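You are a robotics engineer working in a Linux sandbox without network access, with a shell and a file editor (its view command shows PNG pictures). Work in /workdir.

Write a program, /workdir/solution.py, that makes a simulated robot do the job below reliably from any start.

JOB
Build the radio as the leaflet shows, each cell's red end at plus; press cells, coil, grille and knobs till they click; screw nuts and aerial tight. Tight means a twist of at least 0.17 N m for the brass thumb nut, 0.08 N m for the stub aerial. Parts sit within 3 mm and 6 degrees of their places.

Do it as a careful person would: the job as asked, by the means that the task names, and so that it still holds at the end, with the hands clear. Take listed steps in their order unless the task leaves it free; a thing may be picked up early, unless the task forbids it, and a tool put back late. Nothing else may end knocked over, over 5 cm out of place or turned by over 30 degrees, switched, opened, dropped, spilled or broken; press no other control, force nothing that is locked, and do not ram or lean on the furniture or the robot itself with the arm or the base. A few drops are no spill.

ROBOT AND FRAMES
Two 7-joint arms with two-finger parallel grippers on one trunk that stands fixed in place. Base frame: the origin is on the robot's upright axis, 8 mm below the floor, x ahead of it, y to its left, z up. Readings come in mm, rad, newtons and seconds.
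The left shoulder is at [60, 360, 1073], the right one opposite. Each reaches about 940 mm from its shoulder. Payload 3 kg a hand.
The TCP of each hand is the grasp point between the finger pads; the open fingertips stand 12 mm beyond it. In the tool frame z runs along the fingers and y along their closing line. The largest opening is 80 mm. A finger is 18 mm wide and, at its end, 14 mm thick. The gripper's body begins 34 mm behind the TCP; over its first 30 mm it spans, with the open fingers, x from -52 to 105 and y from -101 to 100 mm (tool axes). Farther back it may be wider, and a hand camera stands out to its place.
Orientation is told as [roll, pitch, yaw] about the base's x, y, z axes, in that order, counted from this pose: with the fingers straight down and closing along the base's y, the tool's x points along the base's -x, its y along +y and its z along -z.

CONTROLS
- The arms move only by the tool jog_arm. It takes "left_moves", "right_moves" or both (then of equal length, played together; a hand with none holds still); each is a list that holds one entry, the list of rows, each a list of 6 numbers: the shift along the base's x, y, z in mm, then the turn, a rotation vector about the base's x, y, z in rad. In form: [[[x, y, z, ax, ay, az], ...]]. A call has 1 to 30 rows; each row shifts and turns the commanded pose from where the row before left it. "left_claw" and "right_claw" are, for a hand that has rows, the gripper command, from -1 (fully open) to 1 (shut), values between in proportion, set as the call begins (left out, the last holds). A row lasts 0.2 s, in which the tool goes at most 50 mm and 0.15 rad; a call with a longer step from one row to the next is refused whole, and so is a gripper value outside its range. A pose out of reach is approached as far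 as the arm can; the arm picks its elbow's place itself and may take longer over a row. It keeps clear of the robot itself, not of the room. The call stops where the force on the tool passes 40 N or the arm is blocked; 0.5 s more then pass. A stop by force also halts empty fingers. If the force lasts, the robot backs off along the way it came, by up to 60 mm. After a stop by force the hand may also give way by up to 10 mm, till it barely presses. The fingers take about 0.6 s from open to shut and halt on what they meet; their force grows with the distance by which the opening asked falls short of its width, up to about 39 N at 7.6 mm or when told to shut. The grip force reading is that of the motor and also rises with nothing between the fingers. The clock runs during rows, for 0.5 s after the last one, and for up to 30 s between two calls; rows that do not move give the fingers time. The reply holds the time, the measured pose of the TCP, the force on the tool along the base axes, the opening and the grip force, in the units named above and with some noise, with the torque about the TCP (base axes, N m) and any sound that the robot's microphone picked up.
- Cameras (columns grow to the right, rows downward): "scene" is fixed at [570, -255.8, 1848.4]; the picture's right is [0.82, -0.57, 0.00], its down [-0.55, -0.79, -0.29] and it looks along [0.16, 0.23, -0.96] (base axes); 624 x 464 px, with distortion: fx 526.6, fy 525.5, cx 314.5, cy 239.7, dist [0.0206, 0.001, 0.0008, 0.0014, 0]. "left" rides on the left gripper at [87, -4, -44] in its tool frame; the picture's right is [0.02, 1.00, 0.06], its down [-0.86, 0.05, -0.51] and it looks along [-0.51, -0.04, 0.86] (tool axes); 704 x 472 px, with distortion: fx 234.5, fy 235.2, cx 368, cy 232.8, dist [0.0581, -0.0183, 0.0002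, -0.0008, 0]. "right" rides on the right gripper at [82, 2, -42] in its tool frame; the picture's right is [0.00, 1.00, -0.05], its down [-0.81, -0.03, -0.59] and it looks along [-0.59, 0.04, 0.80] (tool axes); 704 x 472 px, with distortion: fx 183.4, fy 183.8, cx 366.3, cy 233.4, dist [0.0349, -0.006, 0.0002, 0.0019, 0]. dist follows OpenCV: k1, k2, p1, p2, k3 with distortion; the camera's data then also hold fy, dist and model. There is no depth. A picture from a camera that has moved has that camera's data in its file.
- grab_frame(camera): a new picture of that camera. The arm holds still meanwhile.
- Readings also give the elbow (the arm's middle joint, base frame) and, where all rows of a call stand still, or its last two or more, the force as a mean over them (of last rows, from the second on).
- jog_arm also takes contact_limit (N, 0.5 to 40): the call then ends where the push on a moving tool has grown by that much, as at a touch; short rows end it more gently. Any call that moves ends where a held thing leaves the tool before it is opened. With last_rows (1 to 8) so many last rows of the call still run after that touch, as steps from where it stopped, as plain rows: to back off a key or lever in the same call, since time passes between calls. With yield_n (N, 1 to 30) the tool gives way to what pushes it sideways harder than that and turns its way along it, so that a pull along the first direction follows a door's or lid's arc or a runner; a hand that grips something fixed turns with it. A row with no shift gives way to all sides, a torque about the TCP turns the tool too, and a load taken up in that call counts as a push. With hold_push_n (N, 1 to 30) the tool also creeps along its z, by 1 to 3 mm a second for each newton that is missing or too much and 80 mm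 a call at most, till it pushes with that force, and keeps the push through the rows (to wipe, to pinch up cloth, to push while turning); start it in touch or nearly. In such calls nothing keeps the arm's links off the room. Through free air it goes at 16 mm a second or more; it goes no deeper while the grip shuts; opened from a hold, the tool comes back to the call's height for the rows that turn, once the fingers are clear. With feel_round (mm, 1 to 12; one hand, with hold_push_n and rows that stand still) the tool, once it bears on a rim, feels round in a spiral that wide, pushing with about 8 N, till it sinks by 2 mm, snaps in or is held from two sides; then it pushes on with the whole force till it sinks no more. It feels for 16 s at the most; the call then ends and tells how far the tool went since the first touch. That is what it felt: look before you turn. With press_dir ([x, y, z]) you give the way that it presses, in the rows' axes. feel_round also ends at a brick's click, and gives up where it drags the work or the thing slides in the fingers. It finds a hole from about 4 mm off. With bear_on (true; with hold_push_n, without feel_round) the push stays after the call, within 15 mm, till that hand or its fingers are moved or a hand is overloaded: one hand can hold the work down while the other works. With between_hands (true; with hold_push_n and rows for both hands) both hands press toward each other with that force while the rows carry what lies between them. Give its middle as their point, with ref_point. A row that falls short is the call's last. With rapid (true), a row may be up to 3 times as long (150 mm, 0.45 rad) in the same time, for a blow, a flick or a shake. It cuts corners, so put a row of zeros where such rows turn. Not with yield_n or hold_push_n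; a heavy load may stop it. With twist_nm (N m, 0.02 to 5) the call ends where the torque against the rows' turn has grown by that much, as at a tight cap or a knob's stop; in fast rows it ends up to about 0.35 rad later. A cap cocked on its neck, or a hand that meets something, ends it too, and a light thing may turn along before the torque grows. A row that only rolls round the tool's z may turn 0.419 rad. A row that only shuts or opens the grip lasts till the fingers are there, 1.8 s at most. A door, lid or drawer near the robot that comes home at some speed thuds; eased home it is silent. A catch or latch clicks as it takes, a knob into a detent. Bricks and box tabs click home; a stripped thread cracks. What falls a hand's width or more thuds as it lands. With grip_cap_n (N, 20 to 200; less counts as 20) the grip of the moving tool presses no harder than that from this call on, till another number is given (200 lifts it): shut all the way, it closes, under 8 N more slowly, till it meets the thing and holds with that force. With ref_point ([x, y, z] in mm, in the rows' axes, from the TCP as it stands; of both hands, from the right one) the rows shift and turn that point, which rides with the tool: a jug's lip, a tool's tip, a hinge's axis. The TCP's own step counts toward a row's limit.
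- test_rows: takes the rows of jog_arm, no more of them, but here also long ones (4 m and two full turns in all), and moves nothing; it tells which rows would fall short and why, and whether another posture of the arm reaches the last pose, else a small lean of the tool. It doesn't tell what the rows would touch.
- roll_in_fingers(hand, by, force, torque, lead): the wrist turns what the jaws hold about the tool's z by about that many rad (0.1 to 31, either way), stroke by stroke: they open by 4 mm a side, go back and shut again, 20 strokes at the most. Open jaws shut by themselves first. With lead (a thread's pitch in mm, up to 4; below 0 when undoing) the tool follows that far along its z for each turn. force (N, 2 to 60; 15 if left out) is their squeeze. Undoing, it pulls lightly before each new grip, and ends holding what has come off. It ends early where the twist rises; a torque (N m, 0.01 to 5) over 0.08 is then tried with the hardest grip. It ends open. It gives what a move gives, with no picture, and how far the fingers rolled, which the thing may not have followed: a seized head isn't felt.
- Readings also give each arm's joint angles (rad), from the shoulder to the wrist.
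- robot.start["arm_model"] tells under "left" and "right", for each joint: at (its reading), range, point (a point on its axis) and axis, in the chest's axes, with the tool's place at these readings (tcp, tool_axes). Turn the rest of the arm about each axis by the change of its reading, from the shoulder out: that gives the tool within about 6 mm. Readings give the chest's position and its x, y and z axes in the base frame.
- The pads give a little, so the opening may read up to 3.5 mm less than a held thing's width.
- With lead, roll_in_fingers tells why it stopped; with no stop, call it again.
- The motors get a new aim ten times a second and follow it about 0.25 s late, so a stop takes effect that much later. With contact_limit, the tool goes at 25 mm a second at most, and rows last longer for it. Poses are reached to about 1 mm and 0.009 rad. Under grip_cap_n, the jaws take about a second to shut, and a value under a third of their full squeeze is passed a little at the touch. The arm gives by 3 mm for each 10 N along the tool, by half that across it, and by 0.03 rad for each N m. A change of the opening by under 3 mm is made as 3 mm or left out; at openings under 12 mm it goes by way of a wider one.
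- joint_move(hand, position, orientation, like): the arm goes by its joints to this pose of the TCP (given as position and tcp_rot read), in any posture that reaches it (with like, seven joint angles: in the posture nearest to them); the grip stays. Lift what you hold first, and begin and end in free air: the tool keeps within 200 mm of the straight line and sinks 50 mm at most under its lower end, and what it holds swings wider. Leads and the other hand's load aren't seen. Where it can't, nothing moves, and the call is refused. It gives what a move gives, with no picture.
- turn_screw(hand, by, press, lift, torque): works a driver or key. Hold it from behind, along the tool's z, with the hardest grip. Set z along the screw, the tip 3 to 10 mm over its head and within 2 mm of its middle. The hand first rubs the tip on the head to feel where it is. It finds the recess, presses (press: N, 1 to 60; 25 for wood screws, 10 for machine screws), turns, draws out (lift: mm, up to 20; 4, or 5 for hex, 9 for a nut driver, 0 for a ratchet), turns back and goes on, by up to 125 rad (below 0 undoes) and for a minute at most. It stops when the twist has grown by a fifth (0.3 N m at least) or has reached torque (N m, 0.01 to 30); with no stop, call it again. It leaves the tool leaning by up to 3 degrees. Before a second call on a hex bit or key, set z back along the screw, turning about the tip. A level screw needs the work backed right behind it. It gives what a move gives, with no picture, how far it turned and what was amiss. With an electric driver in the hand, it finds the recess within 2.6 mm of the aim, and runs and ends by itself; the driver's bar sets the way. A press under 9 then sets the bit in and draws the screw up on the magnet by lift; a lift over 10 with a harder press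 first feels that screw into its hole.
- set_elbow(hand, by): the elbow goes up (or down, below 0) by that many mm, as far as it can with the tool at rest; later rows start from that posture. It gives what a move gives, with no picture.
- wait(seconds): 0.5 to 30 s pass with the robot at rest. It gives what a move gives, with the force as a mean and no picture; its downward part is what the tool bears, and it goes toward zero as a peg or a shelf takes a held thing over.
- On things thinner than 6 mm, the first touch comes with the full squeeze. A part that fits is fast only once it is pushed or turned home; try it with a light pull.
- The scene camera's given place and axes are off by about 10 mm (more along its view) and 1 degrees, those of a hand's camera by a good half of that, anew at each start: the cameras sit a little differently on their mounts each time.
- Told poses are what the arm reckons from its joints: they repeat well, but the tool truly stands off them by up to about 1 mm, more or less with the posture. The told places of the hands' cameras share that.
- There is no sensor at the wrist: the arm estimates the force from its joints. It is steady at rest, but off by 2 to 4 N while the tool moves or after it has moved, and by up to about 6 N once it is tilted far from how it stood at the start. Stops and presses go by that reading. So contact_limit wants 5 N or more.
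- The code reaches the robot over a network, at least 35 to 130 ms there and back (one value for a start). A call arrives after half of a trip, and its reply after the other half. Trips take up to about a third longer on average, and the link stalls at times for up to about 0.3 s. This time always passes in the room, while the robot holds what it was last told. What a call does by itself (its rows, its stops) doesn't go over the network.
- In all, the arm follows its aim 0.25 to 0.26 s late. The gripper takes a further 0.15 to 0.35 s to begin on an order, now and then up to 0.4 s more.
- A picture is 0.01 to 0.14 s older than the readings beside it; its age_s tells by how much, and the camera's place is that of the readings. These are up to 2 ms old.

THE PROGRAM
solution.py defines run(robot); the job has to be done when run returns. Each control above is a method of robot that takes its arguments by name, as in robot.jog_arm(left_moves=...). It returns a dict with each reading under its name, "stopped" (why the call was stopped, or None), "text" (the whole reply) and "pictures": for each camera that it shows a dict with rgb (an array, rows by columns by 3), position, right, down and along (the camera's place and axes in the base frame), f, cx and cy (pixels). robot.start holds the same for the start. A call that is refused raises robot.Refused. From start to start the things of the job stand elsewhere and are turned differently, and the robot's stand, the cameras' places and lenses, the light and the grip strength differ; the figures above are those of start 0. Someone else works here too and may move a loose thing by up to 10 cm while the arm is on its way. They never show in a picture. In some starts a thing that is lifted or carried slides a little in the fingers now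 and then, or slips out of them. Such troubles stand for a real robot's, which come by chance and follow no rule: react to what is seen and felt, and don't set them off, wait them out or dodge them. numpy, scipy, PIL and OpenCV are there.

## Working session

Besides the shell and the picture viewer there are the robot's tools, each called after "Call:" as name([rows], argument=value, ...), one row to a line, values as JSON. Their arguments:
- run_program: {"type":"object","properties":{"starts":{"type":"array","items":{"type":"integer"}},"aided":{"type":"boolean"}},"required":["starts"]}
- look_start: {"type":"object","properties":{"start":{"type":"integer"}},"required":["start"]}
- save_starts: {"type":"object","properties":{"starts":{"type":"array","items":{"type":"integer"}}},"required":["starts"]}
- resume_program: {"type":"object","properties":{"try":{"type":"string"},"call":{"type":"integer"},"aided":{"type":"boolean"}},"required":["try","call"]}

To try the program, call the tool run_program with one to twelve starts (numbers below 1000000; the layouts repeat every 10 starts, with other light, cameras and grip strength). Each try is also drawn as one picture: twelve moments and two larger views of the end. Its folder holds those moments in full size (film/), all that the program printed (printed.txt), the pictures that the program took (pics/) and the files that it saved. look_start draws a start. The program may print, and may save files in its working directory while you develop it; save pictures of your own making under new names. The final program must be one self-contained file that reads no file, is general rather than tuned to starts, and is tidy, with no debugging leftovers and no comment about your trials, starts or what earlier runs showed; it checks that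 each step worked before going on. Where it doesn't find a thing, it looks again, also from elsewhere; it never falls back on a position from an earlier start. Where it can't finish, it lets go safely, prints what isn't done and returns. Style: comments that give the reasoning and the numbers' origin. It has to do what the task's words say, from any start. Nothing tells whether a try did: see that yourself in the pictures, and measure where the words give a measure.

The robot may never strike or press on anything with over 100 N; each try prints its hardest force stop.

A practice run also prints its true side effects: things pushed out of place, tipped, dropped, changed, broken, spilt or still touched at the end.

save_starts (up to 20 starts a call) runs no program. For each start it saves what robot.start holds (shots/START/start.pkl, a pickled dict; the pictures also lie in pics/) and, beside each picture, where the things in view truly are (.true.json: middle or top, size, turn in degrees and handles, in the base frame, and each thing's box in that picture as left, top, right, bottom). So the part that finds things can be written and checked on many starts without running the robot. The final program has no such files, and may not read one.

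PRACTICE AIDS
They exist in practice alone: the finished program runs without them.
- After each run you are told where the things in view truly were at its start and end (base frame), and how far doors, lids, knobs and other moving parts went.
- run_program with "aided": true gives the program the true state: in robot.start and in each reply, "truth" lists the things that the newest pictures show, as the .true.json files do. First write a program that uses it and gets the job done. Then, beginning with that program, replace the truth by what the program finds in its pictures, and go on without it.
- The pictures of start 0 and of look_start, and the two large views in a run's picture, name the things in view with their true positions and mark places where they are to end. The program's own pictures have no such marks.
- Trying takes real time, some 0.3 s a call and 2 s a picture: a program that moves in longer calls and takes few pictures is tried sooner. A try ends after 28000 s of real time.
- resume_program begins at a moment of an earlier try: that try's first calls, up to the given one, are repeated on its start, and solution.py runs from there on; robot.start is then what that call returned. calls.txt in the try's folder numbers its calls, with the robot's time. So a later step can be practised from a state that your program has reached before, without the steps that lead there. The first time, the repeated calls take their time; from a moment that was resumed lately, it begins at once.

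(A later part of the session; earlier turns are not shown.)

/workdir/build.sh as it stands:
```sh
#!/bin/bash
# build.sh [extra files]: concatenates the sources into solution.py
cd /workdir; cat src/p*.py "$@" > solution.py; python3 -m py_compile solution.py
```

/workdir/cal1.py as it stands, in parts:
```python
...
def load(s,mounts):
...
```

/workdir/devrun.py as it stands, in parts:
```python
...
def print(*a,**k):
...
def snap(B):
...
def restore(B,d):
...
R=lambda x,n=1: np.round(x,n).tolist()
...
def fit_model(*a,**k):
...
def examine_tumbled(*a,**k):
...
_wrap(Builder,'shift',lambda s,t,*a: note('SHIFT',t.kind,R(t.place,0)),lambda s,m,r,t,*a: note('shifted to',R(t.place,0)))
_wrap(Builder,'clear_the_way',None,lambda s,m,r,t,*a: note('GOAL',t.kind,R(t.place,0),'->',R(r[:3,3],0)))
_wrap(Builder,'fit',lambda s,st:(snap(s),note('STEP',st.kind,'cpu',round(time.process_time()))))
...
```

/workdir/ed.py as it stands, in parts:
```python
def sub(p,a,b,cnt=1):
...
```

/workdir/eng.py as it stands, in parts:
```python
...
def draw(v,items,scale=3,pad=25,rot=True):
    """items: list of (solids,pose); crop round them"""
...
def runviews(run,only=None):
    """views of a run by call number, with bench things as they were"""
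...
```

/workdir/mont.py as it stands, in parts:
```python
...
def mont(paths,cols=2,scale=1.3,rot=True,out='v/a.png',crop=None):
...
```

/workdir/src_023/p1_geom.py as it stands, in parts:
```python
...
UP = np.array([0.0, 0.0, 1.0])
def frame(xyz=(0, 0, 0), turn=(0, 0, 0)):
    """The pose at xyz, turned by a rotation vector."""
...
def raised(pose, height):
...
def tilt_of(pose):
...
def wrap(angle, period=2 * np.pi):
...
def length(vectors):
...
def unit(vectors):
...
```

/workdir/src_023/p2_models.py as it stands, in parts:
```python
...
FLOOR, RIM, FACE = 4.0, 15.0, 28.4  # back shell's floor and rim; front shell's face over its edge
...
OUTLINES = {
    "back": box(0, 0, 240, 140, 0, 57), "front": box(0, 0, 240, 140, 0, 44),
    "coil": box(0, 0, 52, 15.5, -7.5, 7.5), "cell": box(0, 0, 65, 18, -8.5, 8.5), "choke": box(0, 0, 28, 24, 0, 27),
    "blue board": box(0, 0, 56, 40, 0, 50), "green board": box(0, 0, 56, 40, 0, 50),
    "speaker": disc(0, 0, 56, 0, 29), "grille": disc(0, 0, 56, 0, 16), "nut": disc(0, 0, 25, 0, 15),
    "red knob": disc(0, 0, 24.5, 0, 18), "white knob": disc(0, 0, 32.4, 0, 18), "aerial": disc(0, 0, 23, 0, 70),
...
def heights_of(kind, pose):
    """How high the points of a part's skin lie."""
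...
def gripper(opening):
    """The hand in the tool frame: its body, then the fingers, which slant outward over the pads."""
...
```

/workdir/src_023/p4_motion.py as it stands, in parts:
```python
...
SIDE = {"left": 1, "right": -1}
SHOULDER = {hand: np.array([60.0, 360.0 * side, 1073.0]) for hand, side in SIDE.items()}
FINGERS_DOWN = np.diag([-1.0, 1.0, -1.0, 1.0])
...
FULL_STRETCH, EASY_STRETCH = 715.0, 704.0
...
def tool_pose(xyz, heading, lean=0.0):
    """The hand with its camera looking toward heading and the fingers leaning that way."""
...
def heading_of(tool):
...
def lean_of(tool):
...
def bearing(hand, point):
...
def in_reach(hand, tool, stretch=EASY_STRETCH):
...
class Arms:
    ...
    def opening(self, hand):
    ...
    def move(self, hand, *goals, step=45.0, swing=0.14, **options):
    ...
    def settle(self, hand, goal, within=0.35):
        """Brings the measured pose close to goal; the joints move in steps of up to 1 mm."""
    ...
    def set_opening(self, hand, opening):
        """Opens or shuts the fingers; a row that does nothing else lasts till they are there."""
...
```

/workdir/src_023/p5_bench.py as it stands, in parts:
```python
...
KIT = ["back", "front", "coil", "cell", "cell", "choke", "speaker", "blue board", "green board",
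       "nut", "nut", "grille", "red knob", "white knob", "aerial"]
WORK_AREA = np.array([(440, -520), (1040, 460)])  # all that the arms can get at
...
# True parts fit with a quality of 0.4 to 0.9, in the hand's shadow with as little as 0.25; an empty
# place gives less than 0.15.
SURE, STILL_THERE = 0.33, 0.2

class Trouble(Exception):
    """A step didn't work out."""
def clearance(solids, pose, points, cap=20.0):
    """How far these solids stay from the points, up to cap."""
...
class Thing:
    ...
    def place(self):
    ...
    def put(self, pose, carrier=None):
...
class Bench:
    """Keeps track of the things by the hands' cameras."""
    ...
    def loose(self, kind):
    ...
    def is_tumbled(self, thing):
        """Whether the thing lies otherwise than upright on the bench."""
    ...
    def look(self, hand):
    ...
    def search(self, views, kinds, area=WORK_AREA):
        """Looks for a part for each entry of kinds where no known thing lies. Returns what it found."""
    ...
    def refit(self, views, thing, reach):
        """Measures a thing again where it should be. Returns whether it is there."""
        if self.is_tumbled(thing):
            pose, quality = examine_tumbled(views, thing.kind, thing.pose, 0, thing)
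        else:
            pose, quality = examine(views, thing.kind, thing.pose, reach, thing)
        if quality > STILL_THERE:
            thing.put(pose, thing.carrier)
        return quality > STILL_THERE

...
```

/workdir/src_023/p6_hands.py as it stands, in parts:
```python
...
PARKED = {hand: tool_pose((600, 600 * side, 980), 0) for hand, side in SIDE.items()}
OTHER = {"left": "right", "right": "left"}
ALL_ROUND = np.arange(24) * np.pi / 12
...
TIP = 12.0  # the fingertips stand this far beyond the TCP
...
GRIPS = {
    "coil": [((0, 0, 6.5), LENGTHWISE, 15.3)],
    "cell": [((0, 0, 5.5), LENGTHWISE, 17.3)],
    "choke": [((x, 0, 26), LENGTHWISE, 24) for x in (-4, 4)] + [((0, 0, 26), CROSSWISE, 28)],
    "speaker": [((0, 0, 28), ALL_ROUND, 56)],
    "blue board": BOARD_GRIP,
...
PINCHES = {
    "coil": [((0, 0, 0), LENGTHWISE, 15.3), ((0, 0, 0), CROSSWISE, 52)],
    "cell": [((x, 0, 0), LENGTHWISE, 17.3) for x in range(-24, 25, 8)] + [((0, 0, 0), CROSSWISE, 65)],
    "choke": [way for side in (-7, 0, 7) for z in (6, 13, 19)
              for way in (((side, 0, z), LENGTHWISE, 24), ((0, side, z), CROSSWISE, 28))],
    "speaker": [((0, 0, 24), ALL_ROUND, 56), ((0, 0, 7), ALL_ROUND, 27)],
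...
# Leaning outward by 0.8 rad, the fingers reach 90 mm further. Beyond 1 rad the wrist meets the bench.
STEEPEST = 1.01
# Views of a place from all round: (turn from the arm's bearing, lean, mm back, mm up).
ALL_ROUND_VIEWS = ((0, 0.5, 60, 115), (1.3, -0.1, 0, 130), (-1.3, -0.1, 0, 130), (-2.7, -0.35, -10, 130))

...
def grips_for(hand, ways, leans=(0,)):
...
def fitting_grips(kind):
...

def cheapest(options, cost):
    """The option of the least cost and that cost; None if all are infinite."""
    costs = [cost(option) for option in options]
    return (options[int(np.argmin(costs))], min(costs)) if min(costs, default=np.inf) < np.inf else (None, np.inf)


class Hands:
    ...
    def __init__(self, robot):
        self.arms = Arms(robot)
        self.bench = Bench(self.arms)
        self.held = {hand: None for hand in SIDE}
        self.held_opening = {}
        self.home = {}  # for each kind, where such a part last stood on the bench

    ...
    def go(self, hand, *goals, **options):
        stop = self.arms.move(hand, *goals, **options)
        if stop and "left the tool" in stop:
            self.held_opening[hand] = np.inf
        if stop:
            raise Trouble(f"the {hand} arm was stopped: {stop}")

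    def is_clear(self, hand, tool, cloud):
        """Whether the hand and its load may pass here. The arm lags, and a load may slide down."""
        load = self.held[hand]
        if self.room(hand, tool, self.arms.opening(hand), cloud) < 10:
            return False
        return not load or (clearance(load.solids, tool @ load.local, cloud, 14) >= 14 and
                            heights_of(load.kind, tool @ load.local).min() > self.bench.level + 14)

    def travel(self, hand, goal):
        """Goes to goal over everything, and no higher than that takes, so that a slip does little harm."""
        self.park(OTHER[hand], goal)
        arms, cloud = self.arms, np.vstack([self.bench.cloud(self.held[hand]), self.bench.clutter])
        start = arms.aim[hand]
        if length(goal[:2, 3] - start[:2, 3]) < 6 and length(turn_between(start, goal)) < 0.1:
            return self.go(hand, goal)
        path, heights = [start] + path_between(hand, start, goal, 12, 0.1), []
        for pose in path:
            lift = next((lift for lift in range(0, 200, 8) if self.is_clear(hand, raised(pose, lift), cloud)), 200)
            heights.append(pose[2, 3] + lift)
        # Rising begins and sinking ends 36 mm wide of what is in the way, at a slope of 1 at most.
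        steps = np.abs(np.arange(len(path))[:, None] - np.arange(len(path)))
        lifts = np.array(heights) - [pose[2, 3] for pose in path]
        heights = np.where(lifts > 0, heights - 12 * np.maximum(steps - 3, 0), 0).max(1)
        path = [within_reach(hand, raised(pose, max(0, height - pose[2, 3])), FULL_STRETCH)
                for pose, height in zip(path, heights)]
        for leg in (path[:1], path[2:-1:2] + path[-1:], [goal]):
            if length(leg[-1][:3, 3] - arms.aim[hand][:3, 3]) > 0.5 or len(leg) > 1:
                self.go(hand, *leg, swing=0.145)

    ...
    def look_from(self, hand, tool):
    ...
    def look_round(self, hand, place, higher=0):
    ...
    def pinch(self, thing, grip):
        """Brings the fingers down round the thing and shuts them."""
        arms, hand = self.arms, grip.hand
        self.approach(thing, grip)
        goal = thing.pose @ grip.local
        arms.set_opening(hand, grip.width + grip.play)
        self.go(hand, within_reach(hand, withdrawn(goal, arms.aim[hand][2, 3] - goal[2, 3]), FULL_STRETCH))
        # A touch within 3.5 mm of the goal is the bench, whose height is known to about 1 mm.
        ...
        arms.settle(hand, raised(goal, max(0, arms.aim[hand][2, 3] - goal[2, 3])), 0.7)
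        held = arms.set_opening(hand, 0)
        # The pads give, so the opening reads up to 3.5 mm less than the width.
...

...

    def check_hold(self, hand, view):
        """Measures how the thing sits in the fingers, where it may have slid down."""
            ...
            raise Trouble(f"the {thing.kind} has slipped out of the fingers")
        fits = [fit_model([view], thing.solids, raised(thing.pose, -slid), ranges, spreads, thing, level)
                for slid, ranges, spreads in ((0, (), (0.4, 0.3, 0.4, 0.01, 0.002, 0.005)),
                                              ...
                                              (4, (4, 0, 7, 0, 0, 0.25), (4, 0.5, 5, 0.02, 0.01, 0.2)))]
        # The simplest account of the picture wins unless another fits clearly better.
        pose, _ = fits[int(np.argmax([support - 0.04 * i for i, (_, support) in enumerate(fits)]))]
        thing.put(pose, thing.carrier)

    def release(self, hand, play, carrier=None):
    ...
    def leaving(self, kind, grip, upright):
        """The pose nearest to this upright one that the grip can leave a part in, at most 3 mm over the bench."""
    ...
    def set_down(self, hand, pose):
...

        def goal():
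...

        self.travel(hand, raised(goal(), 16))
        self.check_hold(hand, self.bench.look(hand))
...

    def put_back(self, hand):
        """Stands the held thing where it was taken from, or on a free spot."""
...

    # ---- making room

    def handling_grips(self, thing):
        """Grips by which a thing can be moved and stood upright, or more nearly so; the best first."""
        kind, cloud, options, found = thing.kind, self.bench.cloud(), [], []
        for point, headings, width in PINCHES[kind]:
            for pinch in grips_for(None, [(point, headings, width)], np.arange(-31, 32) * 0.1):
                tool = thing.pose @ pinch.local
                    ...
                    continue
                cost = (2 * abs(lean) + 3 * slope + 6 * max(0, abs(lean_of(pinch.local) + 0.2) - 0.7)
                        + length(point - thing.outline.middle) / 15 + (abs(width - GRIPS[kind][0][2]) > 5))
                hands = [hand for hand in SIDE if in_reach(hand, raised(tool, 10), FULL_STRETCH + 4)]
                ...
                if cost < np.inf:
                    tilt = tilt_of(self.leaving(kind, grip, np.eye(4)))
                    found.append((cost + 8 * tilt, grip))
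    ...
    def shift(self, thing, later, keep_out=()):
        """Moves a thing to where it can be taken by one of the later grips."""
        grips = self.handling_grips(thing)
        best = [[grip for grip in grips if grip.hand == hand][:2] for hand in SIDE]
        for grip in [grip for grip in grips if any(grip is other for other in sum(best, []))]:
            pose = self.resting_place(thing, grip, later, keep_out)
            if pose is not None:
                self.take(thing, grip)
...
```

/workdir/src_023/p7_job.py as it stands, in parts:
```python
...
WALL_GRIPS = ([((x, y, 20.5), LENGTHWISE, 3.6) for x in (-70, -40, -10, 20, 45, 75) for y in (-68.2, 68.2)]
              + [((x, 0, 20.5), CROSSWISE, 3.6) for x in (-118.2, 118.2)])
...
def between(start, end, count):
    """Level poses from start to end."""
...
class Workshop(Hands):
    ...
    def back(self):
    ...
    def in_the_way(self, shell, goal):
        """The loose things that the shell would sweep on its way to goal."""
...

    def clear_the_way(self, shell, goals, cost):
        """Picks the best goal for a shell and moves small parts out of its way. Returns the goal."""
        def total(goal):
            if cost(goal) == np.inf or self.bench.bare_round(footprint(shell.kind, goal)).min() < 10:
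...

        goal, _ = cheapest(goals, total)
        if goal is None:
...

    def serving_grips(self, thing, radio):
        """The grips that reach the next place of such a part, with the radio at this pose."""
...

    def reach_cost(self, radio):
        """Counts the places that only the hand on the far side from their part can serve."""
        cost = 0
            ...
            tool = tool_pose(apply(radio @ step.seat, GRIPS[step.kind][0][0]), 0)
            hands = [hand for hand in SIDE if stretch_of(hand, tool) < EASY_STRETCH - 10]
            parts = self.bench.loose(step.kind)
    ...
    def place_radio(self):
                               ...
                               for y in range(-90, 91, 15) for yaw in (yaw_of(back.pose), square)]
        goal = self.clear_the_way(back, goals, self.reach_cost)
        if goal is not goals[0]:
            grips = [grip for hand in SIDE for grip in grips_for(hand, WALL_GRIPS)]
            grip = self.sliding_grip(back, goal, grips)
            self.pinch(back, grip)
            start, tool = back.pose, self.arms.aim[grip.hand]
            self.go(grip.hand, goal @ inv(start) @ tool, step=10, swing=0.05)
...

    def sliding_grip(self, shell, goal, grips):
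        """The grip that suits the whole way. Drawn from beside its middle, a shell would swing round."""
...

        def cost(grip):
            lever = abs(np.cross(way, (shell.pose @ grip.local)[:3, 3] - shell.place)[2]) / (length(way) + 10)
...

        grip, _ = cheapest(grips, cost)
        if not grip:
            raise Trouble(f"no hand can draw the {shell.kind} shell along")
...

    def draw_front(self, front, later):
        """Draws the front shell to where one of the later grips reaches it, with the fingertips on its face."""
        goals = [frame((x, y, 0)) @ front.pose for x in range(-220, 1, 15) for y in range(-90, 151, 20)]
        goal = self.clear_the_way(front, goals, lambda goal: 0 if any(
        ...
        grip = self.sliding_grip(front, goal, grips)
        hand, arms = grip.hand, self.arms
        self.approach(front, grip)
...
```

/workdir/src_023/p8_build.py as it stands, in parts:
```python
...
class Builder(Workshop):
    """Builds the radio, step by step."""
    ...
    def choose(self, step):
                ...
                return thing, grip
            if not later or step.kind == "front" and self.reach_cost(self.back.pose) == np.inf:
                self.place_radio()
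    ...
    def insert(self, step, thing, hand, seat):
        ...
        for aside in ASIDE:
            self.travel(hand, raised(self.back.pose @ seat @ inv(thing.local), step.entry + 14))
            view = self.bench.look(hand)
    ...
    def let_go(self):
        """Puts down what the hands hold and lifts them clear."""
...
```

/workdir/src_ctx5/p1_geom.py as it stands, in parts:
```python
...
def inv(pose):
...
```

```bash
cd /workdir && cat > multi.py <<'E'
import re,glob,sys
for d in sorted(sum((glob.glob(f'runs/{a}*') for a in sys.argv[1:]),[])):
    L=[l.strip() for l in open(d+'/log.txt') if l.startswith('   #')]
    for i,l in enumerate(L):
        m=re.search(r'INSERTED .* calls (\d+)',l)
        if m and int(m[1])>16:
            j=max(k for k in range(i) if ' took ' in L[k])
            print(d[5:],' | '.join(re.sub(r'^# \[\d+\] ','',x)[:44] if k else x[2:30] for k,x in enumerate(L[j:i]) if ' radio ' not in x))
E
python3 multi.py 023 024; grep -n -B3 -A12 "seated nut.* 0.32" runs/02[34]*/log.txt | grep -E "#|roll" | cut -d- -f3- | cut -c1-150; awk '/^42[0-8] /' runs/024_start1103/log.txt | cut -c1-170 | tail -4;  grep -E "^   #|roll" runs/024_start1103/log.txt | awk '/\[428\]/{f=1} /STEP grille/{f=0} f' | grep -v -E "radio|height" | cut -c1-110
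```

```text
023_start7 [494] took 25 24.2 | hold [0.3, 0.0, -0.1] [0.0, -0.0, -0.0] [0.8 | height nut [0.7, -0.3, 10.9] | hold [1.2, 0.1, -0.3] [-0.044, 0.034, -0.0]  | height nut [0.5, -0.8, 11.3] | hold [1.0, -0.1, -0.4] [-0.061, 0.047, -0.0] | height nut [1.8, 0.8, 12.7] | hold [0.3, 0.3, 0.1] [0.001, -0.001, -0.0] [ | height nut [0.2, -0.8, 6.8]
023_start9 [567] took 11.5 10.8 | hold [6.5, -0.3, 13.4] [0.106, 0.068, 0.0] [ | height aerial [0.9, 0.7, 6.3] | hold [0.5, 1.1, 5.9] [0.001, -0.002, 0.0] [0 | height aerial [2.9, -0.3, 0.5]
024_start1104 [119] took 15.3 14.4 | hold [0.1, 0.0, 0.2] [-0.001, -0.0, 0.001] [ | height coil [0.8, 0.3, 7.5] | hold [0.0, 0.3, -0.2] [-0.002, -0.0, -0.011] | height coil [0.1, 1.0, 2.0]
024_start1109 [98] took 15.3 14.5 | hold [-0.3, -0.1, -0.2] [0.001, -0.0, -0.001 | height coil [-0.2, -0.7, 8.1] | hold [0.3, 0.2, 0.5] [-0.001, 0.0, -0.004] [ | height coil [-0.4, -0.2, 7.4] | hold [0.1, -0.0, 0.1] [-0.001, 0.0, 0.002] [ | height coil [1.3, -0.9, 1.4]
024_start1111 [74] took 15.3 14.5 | hold [0.5, -0.1, 0.8] [-0.003, 0.001, 0.002] | height coil [-0.7, -0.6, 8.0] | hold [0.1, 0.2, 0.1] [-0.001, 0.0, -0.007] [ | height coil [0.2, -0.9, 6.4] | hold [-0.2, -0.1, 1.4] [-0.003, 0.001, 0.004 | height coil [0.4, -0.7, -0.1]
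024_start1112 [396] took 25 22.4 | hold [-0.0, -0.1, -0.2] [-0.001, 0.0, 0.0] [ | height nut [0.2, -1.1, 11.5] | hold [0.3, 0.1, 0.3] [-0.0, 0.0, -0.0] [0.84 | height nut [0.1, -1.5, 10.7] | hold [-0.1, -0.0, -0.4] [-0.0, 0.0, 0.0] [0. | height nut [1.8, 0.6, 12.4] | hold [-0.0, 0.1, 0.1] [-0.002, 0.0, -0.0] [0 | height nut [-0.9, -0.9, 6.5]
   # [508] radio [-1.2, -1.0, -0.0] 0.78

   # [508] !! Trying again: the nut isn't where it was.
425 jog_ right 6r [0.0, 0.0, -20.04, 0.0, 0.0, 0.0] {'contact_limit': 7} -> 737.1 j[0.2, 1.2, 0.2] [779.3, -107.1, 751.6] rpy [0.004, 0.002, 1.559] F [-0.7, 1.6, 2.6] op 
426 jog_ right 2r [0.32, 0.81, -0.2, 0.0, -0.0, -0.0]  -> 738.1 j[0.2, 1.2, 0.2] [779.3, -106.1, 752.1] rpy [0.004, 0.002, 1.559] F [-0.7, 1.5, 2.5] op 36.7 g 0.1 
427 jog_ right 1r [0.0, 0.0, 0.0, 0.0, 0.0, 0.0] {'right_claw': 1.0} -> 739.5 j[0.2, 1.2, 0.2] [779.2, -106.1, 752.1] rpy [0.004, 0.002, 1.559] F [-0.7, 1.5, 2.6] op 22.6
428 jog_ right 2r [0.0, 0.0, 56.08, -0.0, 0.0, 0.0]  -> 740.9 j[0.2, 1.0, 0.2] [779.5, -107.1, 808.0] rpy [-0.002, 0.002, 1.559] F [0.2, 2.0, 1.0] op 0.0 g 25.8 stopped i
   # [428] !! Trying again: the right arm was stopped: stopped in row 2 (right hand): the held thing left the 
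   # [450] REVIEW missing [] new [('nut', 814, -106)]
   # [462] FIND nut [815.0, -106.0, 736.0] True 0.78 at [815.9, -106.1, 732.0] tilt 0.0
   # [462] STEP nut cpu 35
   # [462] SHIFT nut [816.0, -106.0, 732.0]
   # [462] take nut right [816.0, -106.0, 732.0] lean -0.2 -0.2 [0.0, 0.0, 19.0]
   # [466] refit nut [0.0, -0.1, 0.2] 0.76
   # [469] refit nut [0.2, -0.1, 0.1] 0.59
   # [469] refit nut [-0.2, 0.1, -0.2] 0.69
   # [475] took 25 23.9
   # [480] hold [-0.1, 0.2, -0.3] [-0.0, -0.0, -0.0] [0.63, 0.66, 0.65]
   # [484] shifted to [780.0, -105.0, 736.0]
   # [484] take nut right [780.0, -105.0, 736.0] lean -0.0 -0.0 [0.0, 0.0, 15.0]
   # [488] refit nut [0.1, -1.6, -0.7] 0.71
   # [491] refit nut [-0.0, 0.4, -2.2] 0.6
   # [491] refit nut [-0.0, 1.2, -1.0] 0.66
   # [495] took 25 22.5
   # [500] hold [0.3, -0.1, 0.1] [-0.0, 0.0, 0.0] [0.6, 0.6, 0.62]
   # [505] INSERTED nut calls 10
506 roll right  {'by': 16.64, 'lead': 1.0, 'force': 22, 'torque': 0.3} -> 912.7 j[0.4, 0.9, 0.1] [719.9, -57.2
   # [509] seated nut [-0.7, -0.4, -0.7] 0.63
511 roll right  {'by': 9.42, 'lead': 1.0, 'force': 27, 'torque': 0.3} -> 957.5 j[0.2, 0.9, 0.3] [719.4, -57.2,
   # [514] seated nut [-0.8, -0.1, -2.2] 0.63
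516 roll right  {'by': 9.42, 'lead': 1.0, 'force': 32, 'torque': 0.3} -> 999.8 j[0.2, 0.9, 0.3] [719.3, -57.3,
   # [519] seated nut [-0.6, -0.4, -3.8] 0.62
521 roll right  {'by': 9.42, 'lead': 1.0, 'force': 37, 'torque': 0.3} -> 1019.8 j[0.5, 0.9, -0.1] [718.5, -57.
   # [524] seated nut [-0.6, -0.0, -4.1] 0.65
```

```bash
cd /workdir && cat > t.py <<'E'
from eng import *; from mont import mont
ims=[]
for run,n,k,c in (('024_start1103',469,'nut',(816,-106)),('024_start1103',524,'nut',(719,-57)),('023_start6',508,'nut',(731,-94)),('023_start9',572,'aerial',(771,150))):
    ns=[int(k[-8:-4]) for k in sorted(glob.glob(f'runs/{run}/view*.pkl'))]; n=min(ns,key=lambda m:abs(m-n))
    v=runviews(run,[n])[n]; t=min((t for t in v.things if t.kind==k),key=lambda t:length(t.place[:2]-c))
    ims.append(draw(v,[(t.solids,t.pose)],330,35))
mont(ims,4,1,rot=False)
E
timeout 100 python3 t.py;  grep -E "^   #|roll" runs/023_start6/log.txt | awk '/\[423\]/{f=1} /STEP grille/{f=0} f' | grep -E "FIND|seated" | cut -c1-110
```

```text
   # [457] FIND nut [564.0, -31.0, 736.0] True 0.79 at [564.8, -31.2, 731.6] tilt 0.01
   # [508] seated nut [-0.7, 1.8, 8.8] 0.32
   # [541] FIND nut [734.0, -94.0, 736.0] True 0.72 at [731.7, -94.1, 780.1] tilt 0.01
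   # [558] seated nut [0.5, -0.3, -2.2] 0.66
   # [566] seated nut [0.4, -0.5, -3.6] 0.69
   # [573] seated nut [0.3, -0.5, -3.9] 0.68
```

View /workdir/v/a.png

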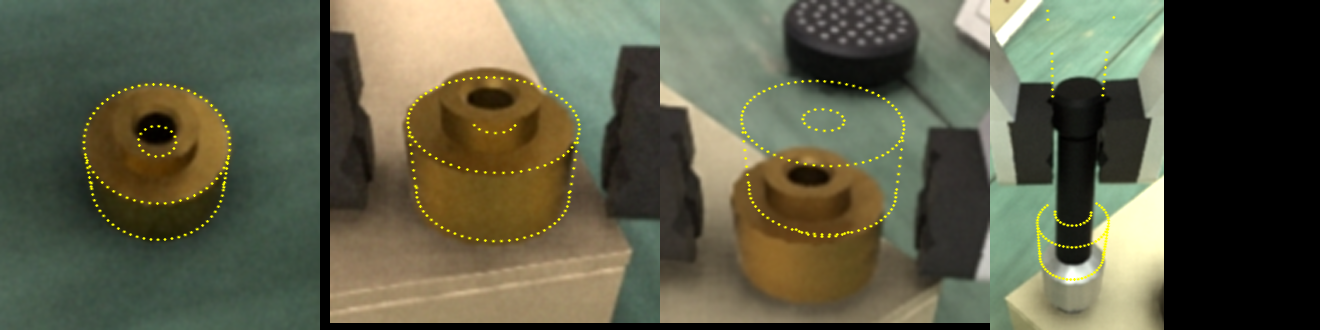

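```bash
cd /workdir
cat > t2.py <<'E'
from ed import *
# hysteresis and goals that have a grip
sub('src/p7_job.py','''    def reach_cost(self, radio):
        """Counts the places that only the hand on the far side from their part can serve."""''','''    def reach_cost(self, radio, spare=10):
        """Counts the places that only the hand on the far side from their part reaches, with some mm to spare."""''')
sub('src/p7_job.py','< EASY_STRETCH - 10]','< EASY_STRETCH - spare]')
sub('src/p8_build.py','self.reach_cost(self.back.pose) == np.inf','self.reach_cost(self.back.pose, 0) == np.inf')
between('src/p7_job.py','    def clear_the_way(','        def total(goal)','''    def clear_the_way(self, shell, goals, cost, grips):
        """Picks the best goal for a shell and moves small parts out of its way.

        Returns the goal and the best of grips(goal) to draw the shell there.
        """
''')
between('src/p7_job.py','        goal, _ = cheapest(goals, total)','    def serving_grips(','''        totals = [total(goal) for goal in goals]
        for goal in [goals[i] for i in np.argsort(totals) if totals[i] < np.inf]:
            if np.array_equal(goal, shell.pose):
                return goal, None
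            things = self.in_the_way(shell, goal)
            grip = self.sliding_grip(shell, goal, grips(goal), things)
            if grip:
                # The hand needs its way free as well; a speaker's outline is about as wide as the fingers.
                sweep = [entry for pose in between(shell.pose, goal, 6)
                         for entry in ((shell.kind, pose), ("speaker", pose @ grip.local))]
                for thing in things:
                    self.shift(thing, self.serving_grips(thing, goal if shell is self.back else self.back.pose), sweep)
                grip = self.sliding_grip(shell, goal, grips(goal), [])
            if grip:
                return goal, grip
        raise Trouble(f"the {shell.kind} shell can't be drawn within reach")

''')
between('src/p7_job.py','        goal = self.clear_the_way(back','            self.pinch(back, grip)','''        grips = [grip for hand in SIDE for grip in grips_for(hand, WALL_GRIPS)]
        goal, grip = self.clear_the_way(back, goals, self.reach_cost, lambda _: grips)
        if grip:
''')
between('src/p7_job.py','    def sliding_grip(','        def cost(grip)','''    def sliding_grip(self, shell, goal, grips, gone):
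        """The grip that suits the whole way. Drawn from beside its middle, a shell would swing round."""
        riding = [thing for thing in self.bench.things if thing.fitted and shell is self.back]
        cloud, others = self.bench.cloud(*gone), self.bench.cloud(shell, *riding, *gone)
        way = goal[:3, 3] - shell.place

''')
between('src/p7_job.py','        grip, _ = cheapest(grips, cost)\n','    def draw_front(','''        return cheapest(grips, cost)[0]

''')
between('src/p7_job.py','        goals = [frame((x, y, 0)) @ front.pose','        hand, arms = grip.hand','''        def grips(goal):
            # The fingertips bear 30 mm ahead of the middle, so that the shell trails straight.
            ahead = 30 * unit(inv(front.pose)[:3, :3] @ (goal[:3, 3] - front.place))
            ways = [((ahead[0], min(ahead[1], -15), FACE + TIP + 8), ALL_ROUND, 40)]
            return [grip for hand in SIDE for grip in grips_for(hand, ways, (0, 0.3, -0.3, -0.55, -0.8))]

        def cost(goal):
            return 0 if any(in_reach(grip.hand, goal @ grip.local, EASY_STRETCH - 14) for grip in later) else np.inf

        goals = [frame((x, y, 0)) @ front.pose for x in range(-265, 1, 15) for y in range(-90, 151, 20)]
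        goal, grip = self.clear_the_way(front, goals, cost, grips)
''')
sub('devrun.py',"'->',R(r[:3,3],0)","'->',R(r[0][:3,3],0)")
# a shell shifted along its length still shows its long edges
sub('src/p5_bench.py','''# place gives less than 0.15.
SURE, STILL_THERE = 0.33, 0.2''','''# place gives less than 0.15. A front shell that was moved lengthwise still shows half its edges.
SURE, STILL_THERE, FRONT_THERE = 0.33, 0.2, 0.55''')
sub('src/p5_bench.py','''        if quality > STILL_THERE:
            thing.put(pose, thing.carrier)
        return quality > STILL_THERE''','''        there = quality > (FRONT_THERE if thing.kind == "front" else STILL_THERE)
        if there:
            thing.put(pose, thing.carrier)
        return there''')
# slips and slides
sub('src/p6_hands.py','        self.held_opening = {}\n','        self.slipped = {hand: False for hand in SIDE}\n')
sub('src/p6_hands.py','self.held_opening[hand] = np.inf','self.slipped[hand] = True')
between('src/p6_hands.py','        held = arms.set_opening(hand, 0)','    def check_hold(','''        self.shut(thing, grip)

    def shut(self, thing, grip):
        held = self.arms.set_opening(grip.hand, 0)
        # The pads give, so the opening reads up to 3.5 mm less than the width.
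        if not max(grip.width - 4, 1) < held < grip.width + 2:
            self.arms.set_opening(grip.hand, max(grip.width, held) + grip.play)
            raise Trouble(f"the fingers shut to {held} mm on the {thing.kind}")

    def take(self, thing, grip):
        self.pinch(thing, grip)
        if not self.bench.is_tumbled(thing):
            self.home[thing.kind] = thing.pose
        self.carry(thing, grip)

    def carry(self, thing, grip):
        """Notes that the thing rides on the hand, whose fingers have brought it to their middle and square to them."""
        local = inv(grip.local)
        local[[0, 2], 3] = (inv(self.arms.pose(grip.hand)) @ thing.pose)[[0, 2], 3]
        thing.local, thing.carrier = local, functools.partial(self.arms.pose, grip.hand)
        self.held[grip.hand], self.slipped[grip.hand] = thing, False

    def has_slipped(self, hand):
        """Whether the thing was felt to leave the fingers, or they have shut on nothing."""
        return self.slipped[hand] or self.arms.opening(hand) < 2

''')
between('src/p6_hands.py','        fits = [fit_model([view], thing.solids, raised(thing.pose, -slid)','        # The simplest account','''        # (mm slid, ranges, spreads): it sits as taken, has slid, or has slid and swung; a tall part can slide far.
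        accounts = [(0, (), (0.4, 0.3, 0.4, 0.01, 0.002, 0.005)),
                    (5, (1.5, 0, 7), (0.5, 0.3, 5, 0.01, 0.002, 0.01)),
                    (4, (4, 0, 7, 0, 0, 0.25), (4, 0.5, 5, 0.02, 0.01, 0.2))]
        accounts += [(22, (1.5, 0, 12), accounts[1][2])] * (slide_of(thing.kind) > 14)
        fits = [fit_model([view], thing.solids, raised(thing.pose, -slid), ranges, spreads, thing, level)
                for slid, ranges, spreads in accounts]
''')
sub('src/p6_hands.py','support - 0.04 * i for i','support - 0.04 * min(i, 2) for i')
sub('src/p6_hands.py','''def cheapest(''','''def slide_of(kind):
    """How far a part may slide down between the fingers without leaving them."""
    return max(14, OUTLINES[kind].height - 35)


def cheapest(''')
between('src/p6_hands.py','        return not load or (clearance(load.solids','    def travel(','''        return not load or all(clearance(load.solids, pose, cloud, 14) >= 14 and
                               heights_of(load.kind, pose).min() > self.bench.level + 14
                               for pose in (raised(tool @ load.local, -slid) for slid in {0, slide_of(load.kind) - 14}))

''')
sub('src/p8_build.py','inv(thing.local), step.entry + 14))','inv(thing.local), step.entry + slide_of(step.kind)))')
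sub('src/p6_hands.py','self.travel(hand, raised(goal(), 16))','self.travel(hand, raised(goal(), slide_of(thing.kind) + 2))')
# turning over
sub('src/p6_hands.py','''    # ---- making room
''','''    def turn_over(self, thing, grip):
        """Passes a thing that was taken foot up to the other hand, which stands it on its foot."""
        arms, giver, taker = self.arms, grip.hand, OTHER[grip.hand]
        # The hands meet nearly level, so high that their bodies clear the tallest part.
        place = np.array([660, 0, self.bench.level + 200])
        upright = tool_pose(place, SIDE[taker] * np.pi / 2)
        facing = frame(place, (1.35 * SIDE[giver], 0, 0)) @ FINGERS_DOWN
        # Of the taker's grips, this one sets the two pairs of fingers crosswise.
        way = max(grips_for(taker, GRIPS[thing.kind]),
                  key=lambda way: (facing @ inv(way.local) @ grip.local)[:3, 1] @ upright[:3, 1])
        self.travel(giver, upright)
        self.check_hold(giver, self.bench.look(giver))
        arms.set_opening(taker, way.width + 16)
        try:
            self.go(giver, facing @ inv(way.local) @ inv(thing.local))
            self.go(taker, thing.pose @ way.local @ frame(-45 * UP))
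            view = self.bench.look(taker)
            view.others.append((giver, gripper(round(arms.opening(giver))), arms.pose(giver)))
            pose, quality = examine_tumbled([view], thing.kind, thing.pose, 2, thing)
            if quality < STILL_THERE:
                raise Trouble(f"the {taker} hand doesn't see the {thing.kind} in the other")
            goal = frame(np.clip(pose[:3, 3] - thing.place, -2, 2)) @ thing.pose @ way.local
            self.go(taker, goal, step=4, contact_limit=8)
            arms.settle(taker, goal, 0.7)
            self.shut(thing, way)
            self.release(giver, 16)
            self.carry(thing, way)
        finally:
            empty = giver if self.held[taker] else taker
            arms.move(empty, arms.aim[empty] @ frame(-50 * UP), PARKED[empty])
            self.go(OTHER[empty], tool_pose(place, heading_of(arms.aim[OTHER[empty]])))
        self.put_back(taker)

    # ---- making room
''')
sub('src/p6_hands.py','''        grips = self.handling_grips(thing)
''','''        grips = self.handling_grips(thing)
        if grips and tilt_of(thing.pose) > HEAD_DOWN:
            self.take(thing, grips[0])
            return self.turn_over(thing, grips[0])
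''')
sub('src/p6_hands.py','''STEEPEST = 1.01
''','''STEEPEST = 1.01
HEAD_DOWN = 2.3  # tilted further than this, a part can't be stood up by leaning one hand
''')
sub('src/p6_hands.py','''                cost = (2 * abs(lean) + 3 * slope + 6 * max(0, abs(lean_of(pinch.local) + 0.2) - 0.7)
''','''                # The hand should stand about along the part's upright: from its top, or from its foot if that is up.
                askew = abs(wrap(lean_of(pinch.local) + np.pi * head_down) + 0.2)
                cost = (2 * abs(lean) + 3 * slope + 6 * max(0, askew - (0.2 if head_down else 0.7))
''')
sub('src/p6_hands.py','''self.bench.cloud(), [], []
''','''self.bench.cloud(), [], []
        head_down = tilt_of(thing.pose) > HEAD_DOWN
''')
sub('src/p6_hands.py','tilt = tilt_of(self.leaving(kind, grip, np.eye(4)))','tilt = 0 if head_down else tilt_of(self.leaving(kind, grip, np.eye(4)))')
E
python3 t2.py; cat > ex7.py <<'E'


# dev: turn parts upside down by pretending that they are, then look at them
def flip_for_real(B,kind):
    t=min(B.bench.loose(kind),key=lambda t:t.place[0]); h=heights_of(kind,np.eye(4)).max()
    saved=(Bench.refit,Builder.check_hold,PINCHES[kind],GRIPS[kind],globals()['examine_tumbled'],getattr(Bench,'check_side',None))
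    Bench.refit=lambda *a:True; Builder.check_hold=lambda *a:None; globals()['examine_tumbled']=lambda v,k,p,*a:(p,1); Bench.check_side=lambda *a:None
    if kind=='speaker': PINCHES[kind]=[((0,0,5),ALL_ROUND,56)]; GRIPS[kind]=[((0,0,28),ALL_ROUND,27)]
    t.put(t.pose@frame((0,0,h),(np.pi,0,0)))
    try: B.shift(t,fitting_grips(kind))
    finally: Bench.refit,Builder.check_hold,PINCHES[kind],GRIPS[kind],globals()['examine_tumbled'],Bench.check_side=saved
    t.put(t.pose@frame((0,0,h),(np.pi,0,0)))
    hand=min(SIDE,key=lambda hand: length(t.place-SHOULDER[hand]))
    B.arms.set_opening(hand,70); B.look_round(hand,t.place,25); print('FLIPPED',kind,R(t.place,0))
    for hh in (105,40): B.look_from(hand,tool_pose(np.r_[t.place[:2],B.bench.level+hh+h],bearing(hand,t.place)))
def build(self):
    restore(self,pickle.load(open(SNAP,'rb')))
    for kind in ('nut','red knob','white knob','grille','speaker','choke'):
        try: flip_for_real(self,kind)
        except Trouble as e: print(e); self.let_go()
    snap(self)
Builder.build=build
E
ls runs/024_start1108/snap* | head -3
```

```text
runs/024_start1108/snap0047.pkl
runs/024_start1108/snap0064.pkl
runs/024_start1108/snap0089.pkl
```

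```bash
cd /workdir && echo "SNAP='/workdir/runs/024_start1108/snap0064.pkl'" > t3.py && ./build.sh devrun.py ex7.py t3.py
```

```text
(no output)
```

Call:
resume_program(try="024_start1108", call=64)

```text
start 1108: the program ran to its end; ended at 647 s after 329 calls; force stops 0; side effects: none; picture: runs/025_start1108/film.png
truly, at the start (base frame, mm): radio back shell middle [708.0, 21.0, 755.0], turned -80.0 degrees; red choke middle [643.0, -170.0, 740.0], turned -92.0 degrees; round radio speaker middle [763.0, 207.0, 741.0], turned -92.0 degrees; blue radio board middle [880.0, 256.0, 751.0], turned -93.0 degrees; green radio board middle [816.0, 330.0, 751.0], turned -58.0 degrees; radio front shell middle [799.0, -242.0, 748.0], turned -84.0 degrees; copper aerial coil middle [577.0, -125.0, 734.0], turned -164.0 degrees; purple laptop cell middle [516.0, 265.0, 735.0], turned -85.0 degrees; purple laptop cell middle [641.0, 304.0, 735.0], turned -28.0 degrees; brass thumb nut middle [588.0, 163.0, 734.0], turned -69.0 degrees; brass thumb nut middle [566.0, -167.0, 734.0], turned -93.0 degrees; black speaker grille middle [837.0, 112.0, 734.0], turned -61.0 degrees; red radio knob middle [619.0, -253.0, 735.0], turned -101.0 degrees; white radio knob middle [629.0, 195.0, 735.0], turned -67.0 degrees; stub aerial middle [575.0, -283.0, 761.0], turned -117.0 degrees; green screwdriver middle [800.0, -446.0, 738.0], turned -6.0 degrees
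truly, at the end (base frame, mm): 
[111] FLIPPED nut [587.0, -15.0, 742.0]
[165] FLIPPED red knob [569.0, 44.0, 745.0]
[221] FLIPPED white knob [553.0, 105.0, 745.0]
[276] FLIPPED grille [659.0, -255.0, 742.0]
[330] FLIPPED speaker [571.0, -196.0, 756.0]
[384] FLIPPED choke [660.0, 196.0, 753.0]
[393] Not fitted: coil, cell, cell, choke, speaker, green board, blue board, front, nut, nut, grille, red knob, white knob, aerial
```

```bash
cd /workdir && ls && wc -l src/* && cat build.sh
```

```text
__pycache__
ba0.py
build.sh
cal008.pkl
cal1.py
cal20020.pkl
chk.py
col008.pkl
col022.pkl
col1.py
col2.py
col3.py
col4.py
det1.py
det2.py
det3.py
det4.py
devlib.py
devrun.py
ed.py
eng.py
ex1.py
ex2.py
ex3.py
ex4.py
ex5.py
ex6.py
ex7.py
ex_base.py
geo1.py
geo2.py
geo3.py
geo4.py
lay.py
lay2.py
mont.py
multi.py
pics
plan_view.py
planv.py
qstat.py
runs
shots
show.py
solution.py
src
src_023
src_ctx3
src_ctx4
src_ctx5
start0
t.py
t2.py
t3.py
tum1.py
tum2.py
tumcache.pkl
v
   207 src/p1_geom.py
   104 src/p2_models.py
   495 src/p3_vision.py
   185 src/p4_motion.py
   204 src/p5_bench.py
   430 src/p6_hands.py
   266 src/p7_job.py
   248 src/p8_build.py
  2139 total
#!/bin/bash
# build.sh [extra files]: concatenates the sources into solution.py
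cd /workdir; cat src/p*.py "$@" > solution.py; python3 -m py_compile solution.py
```

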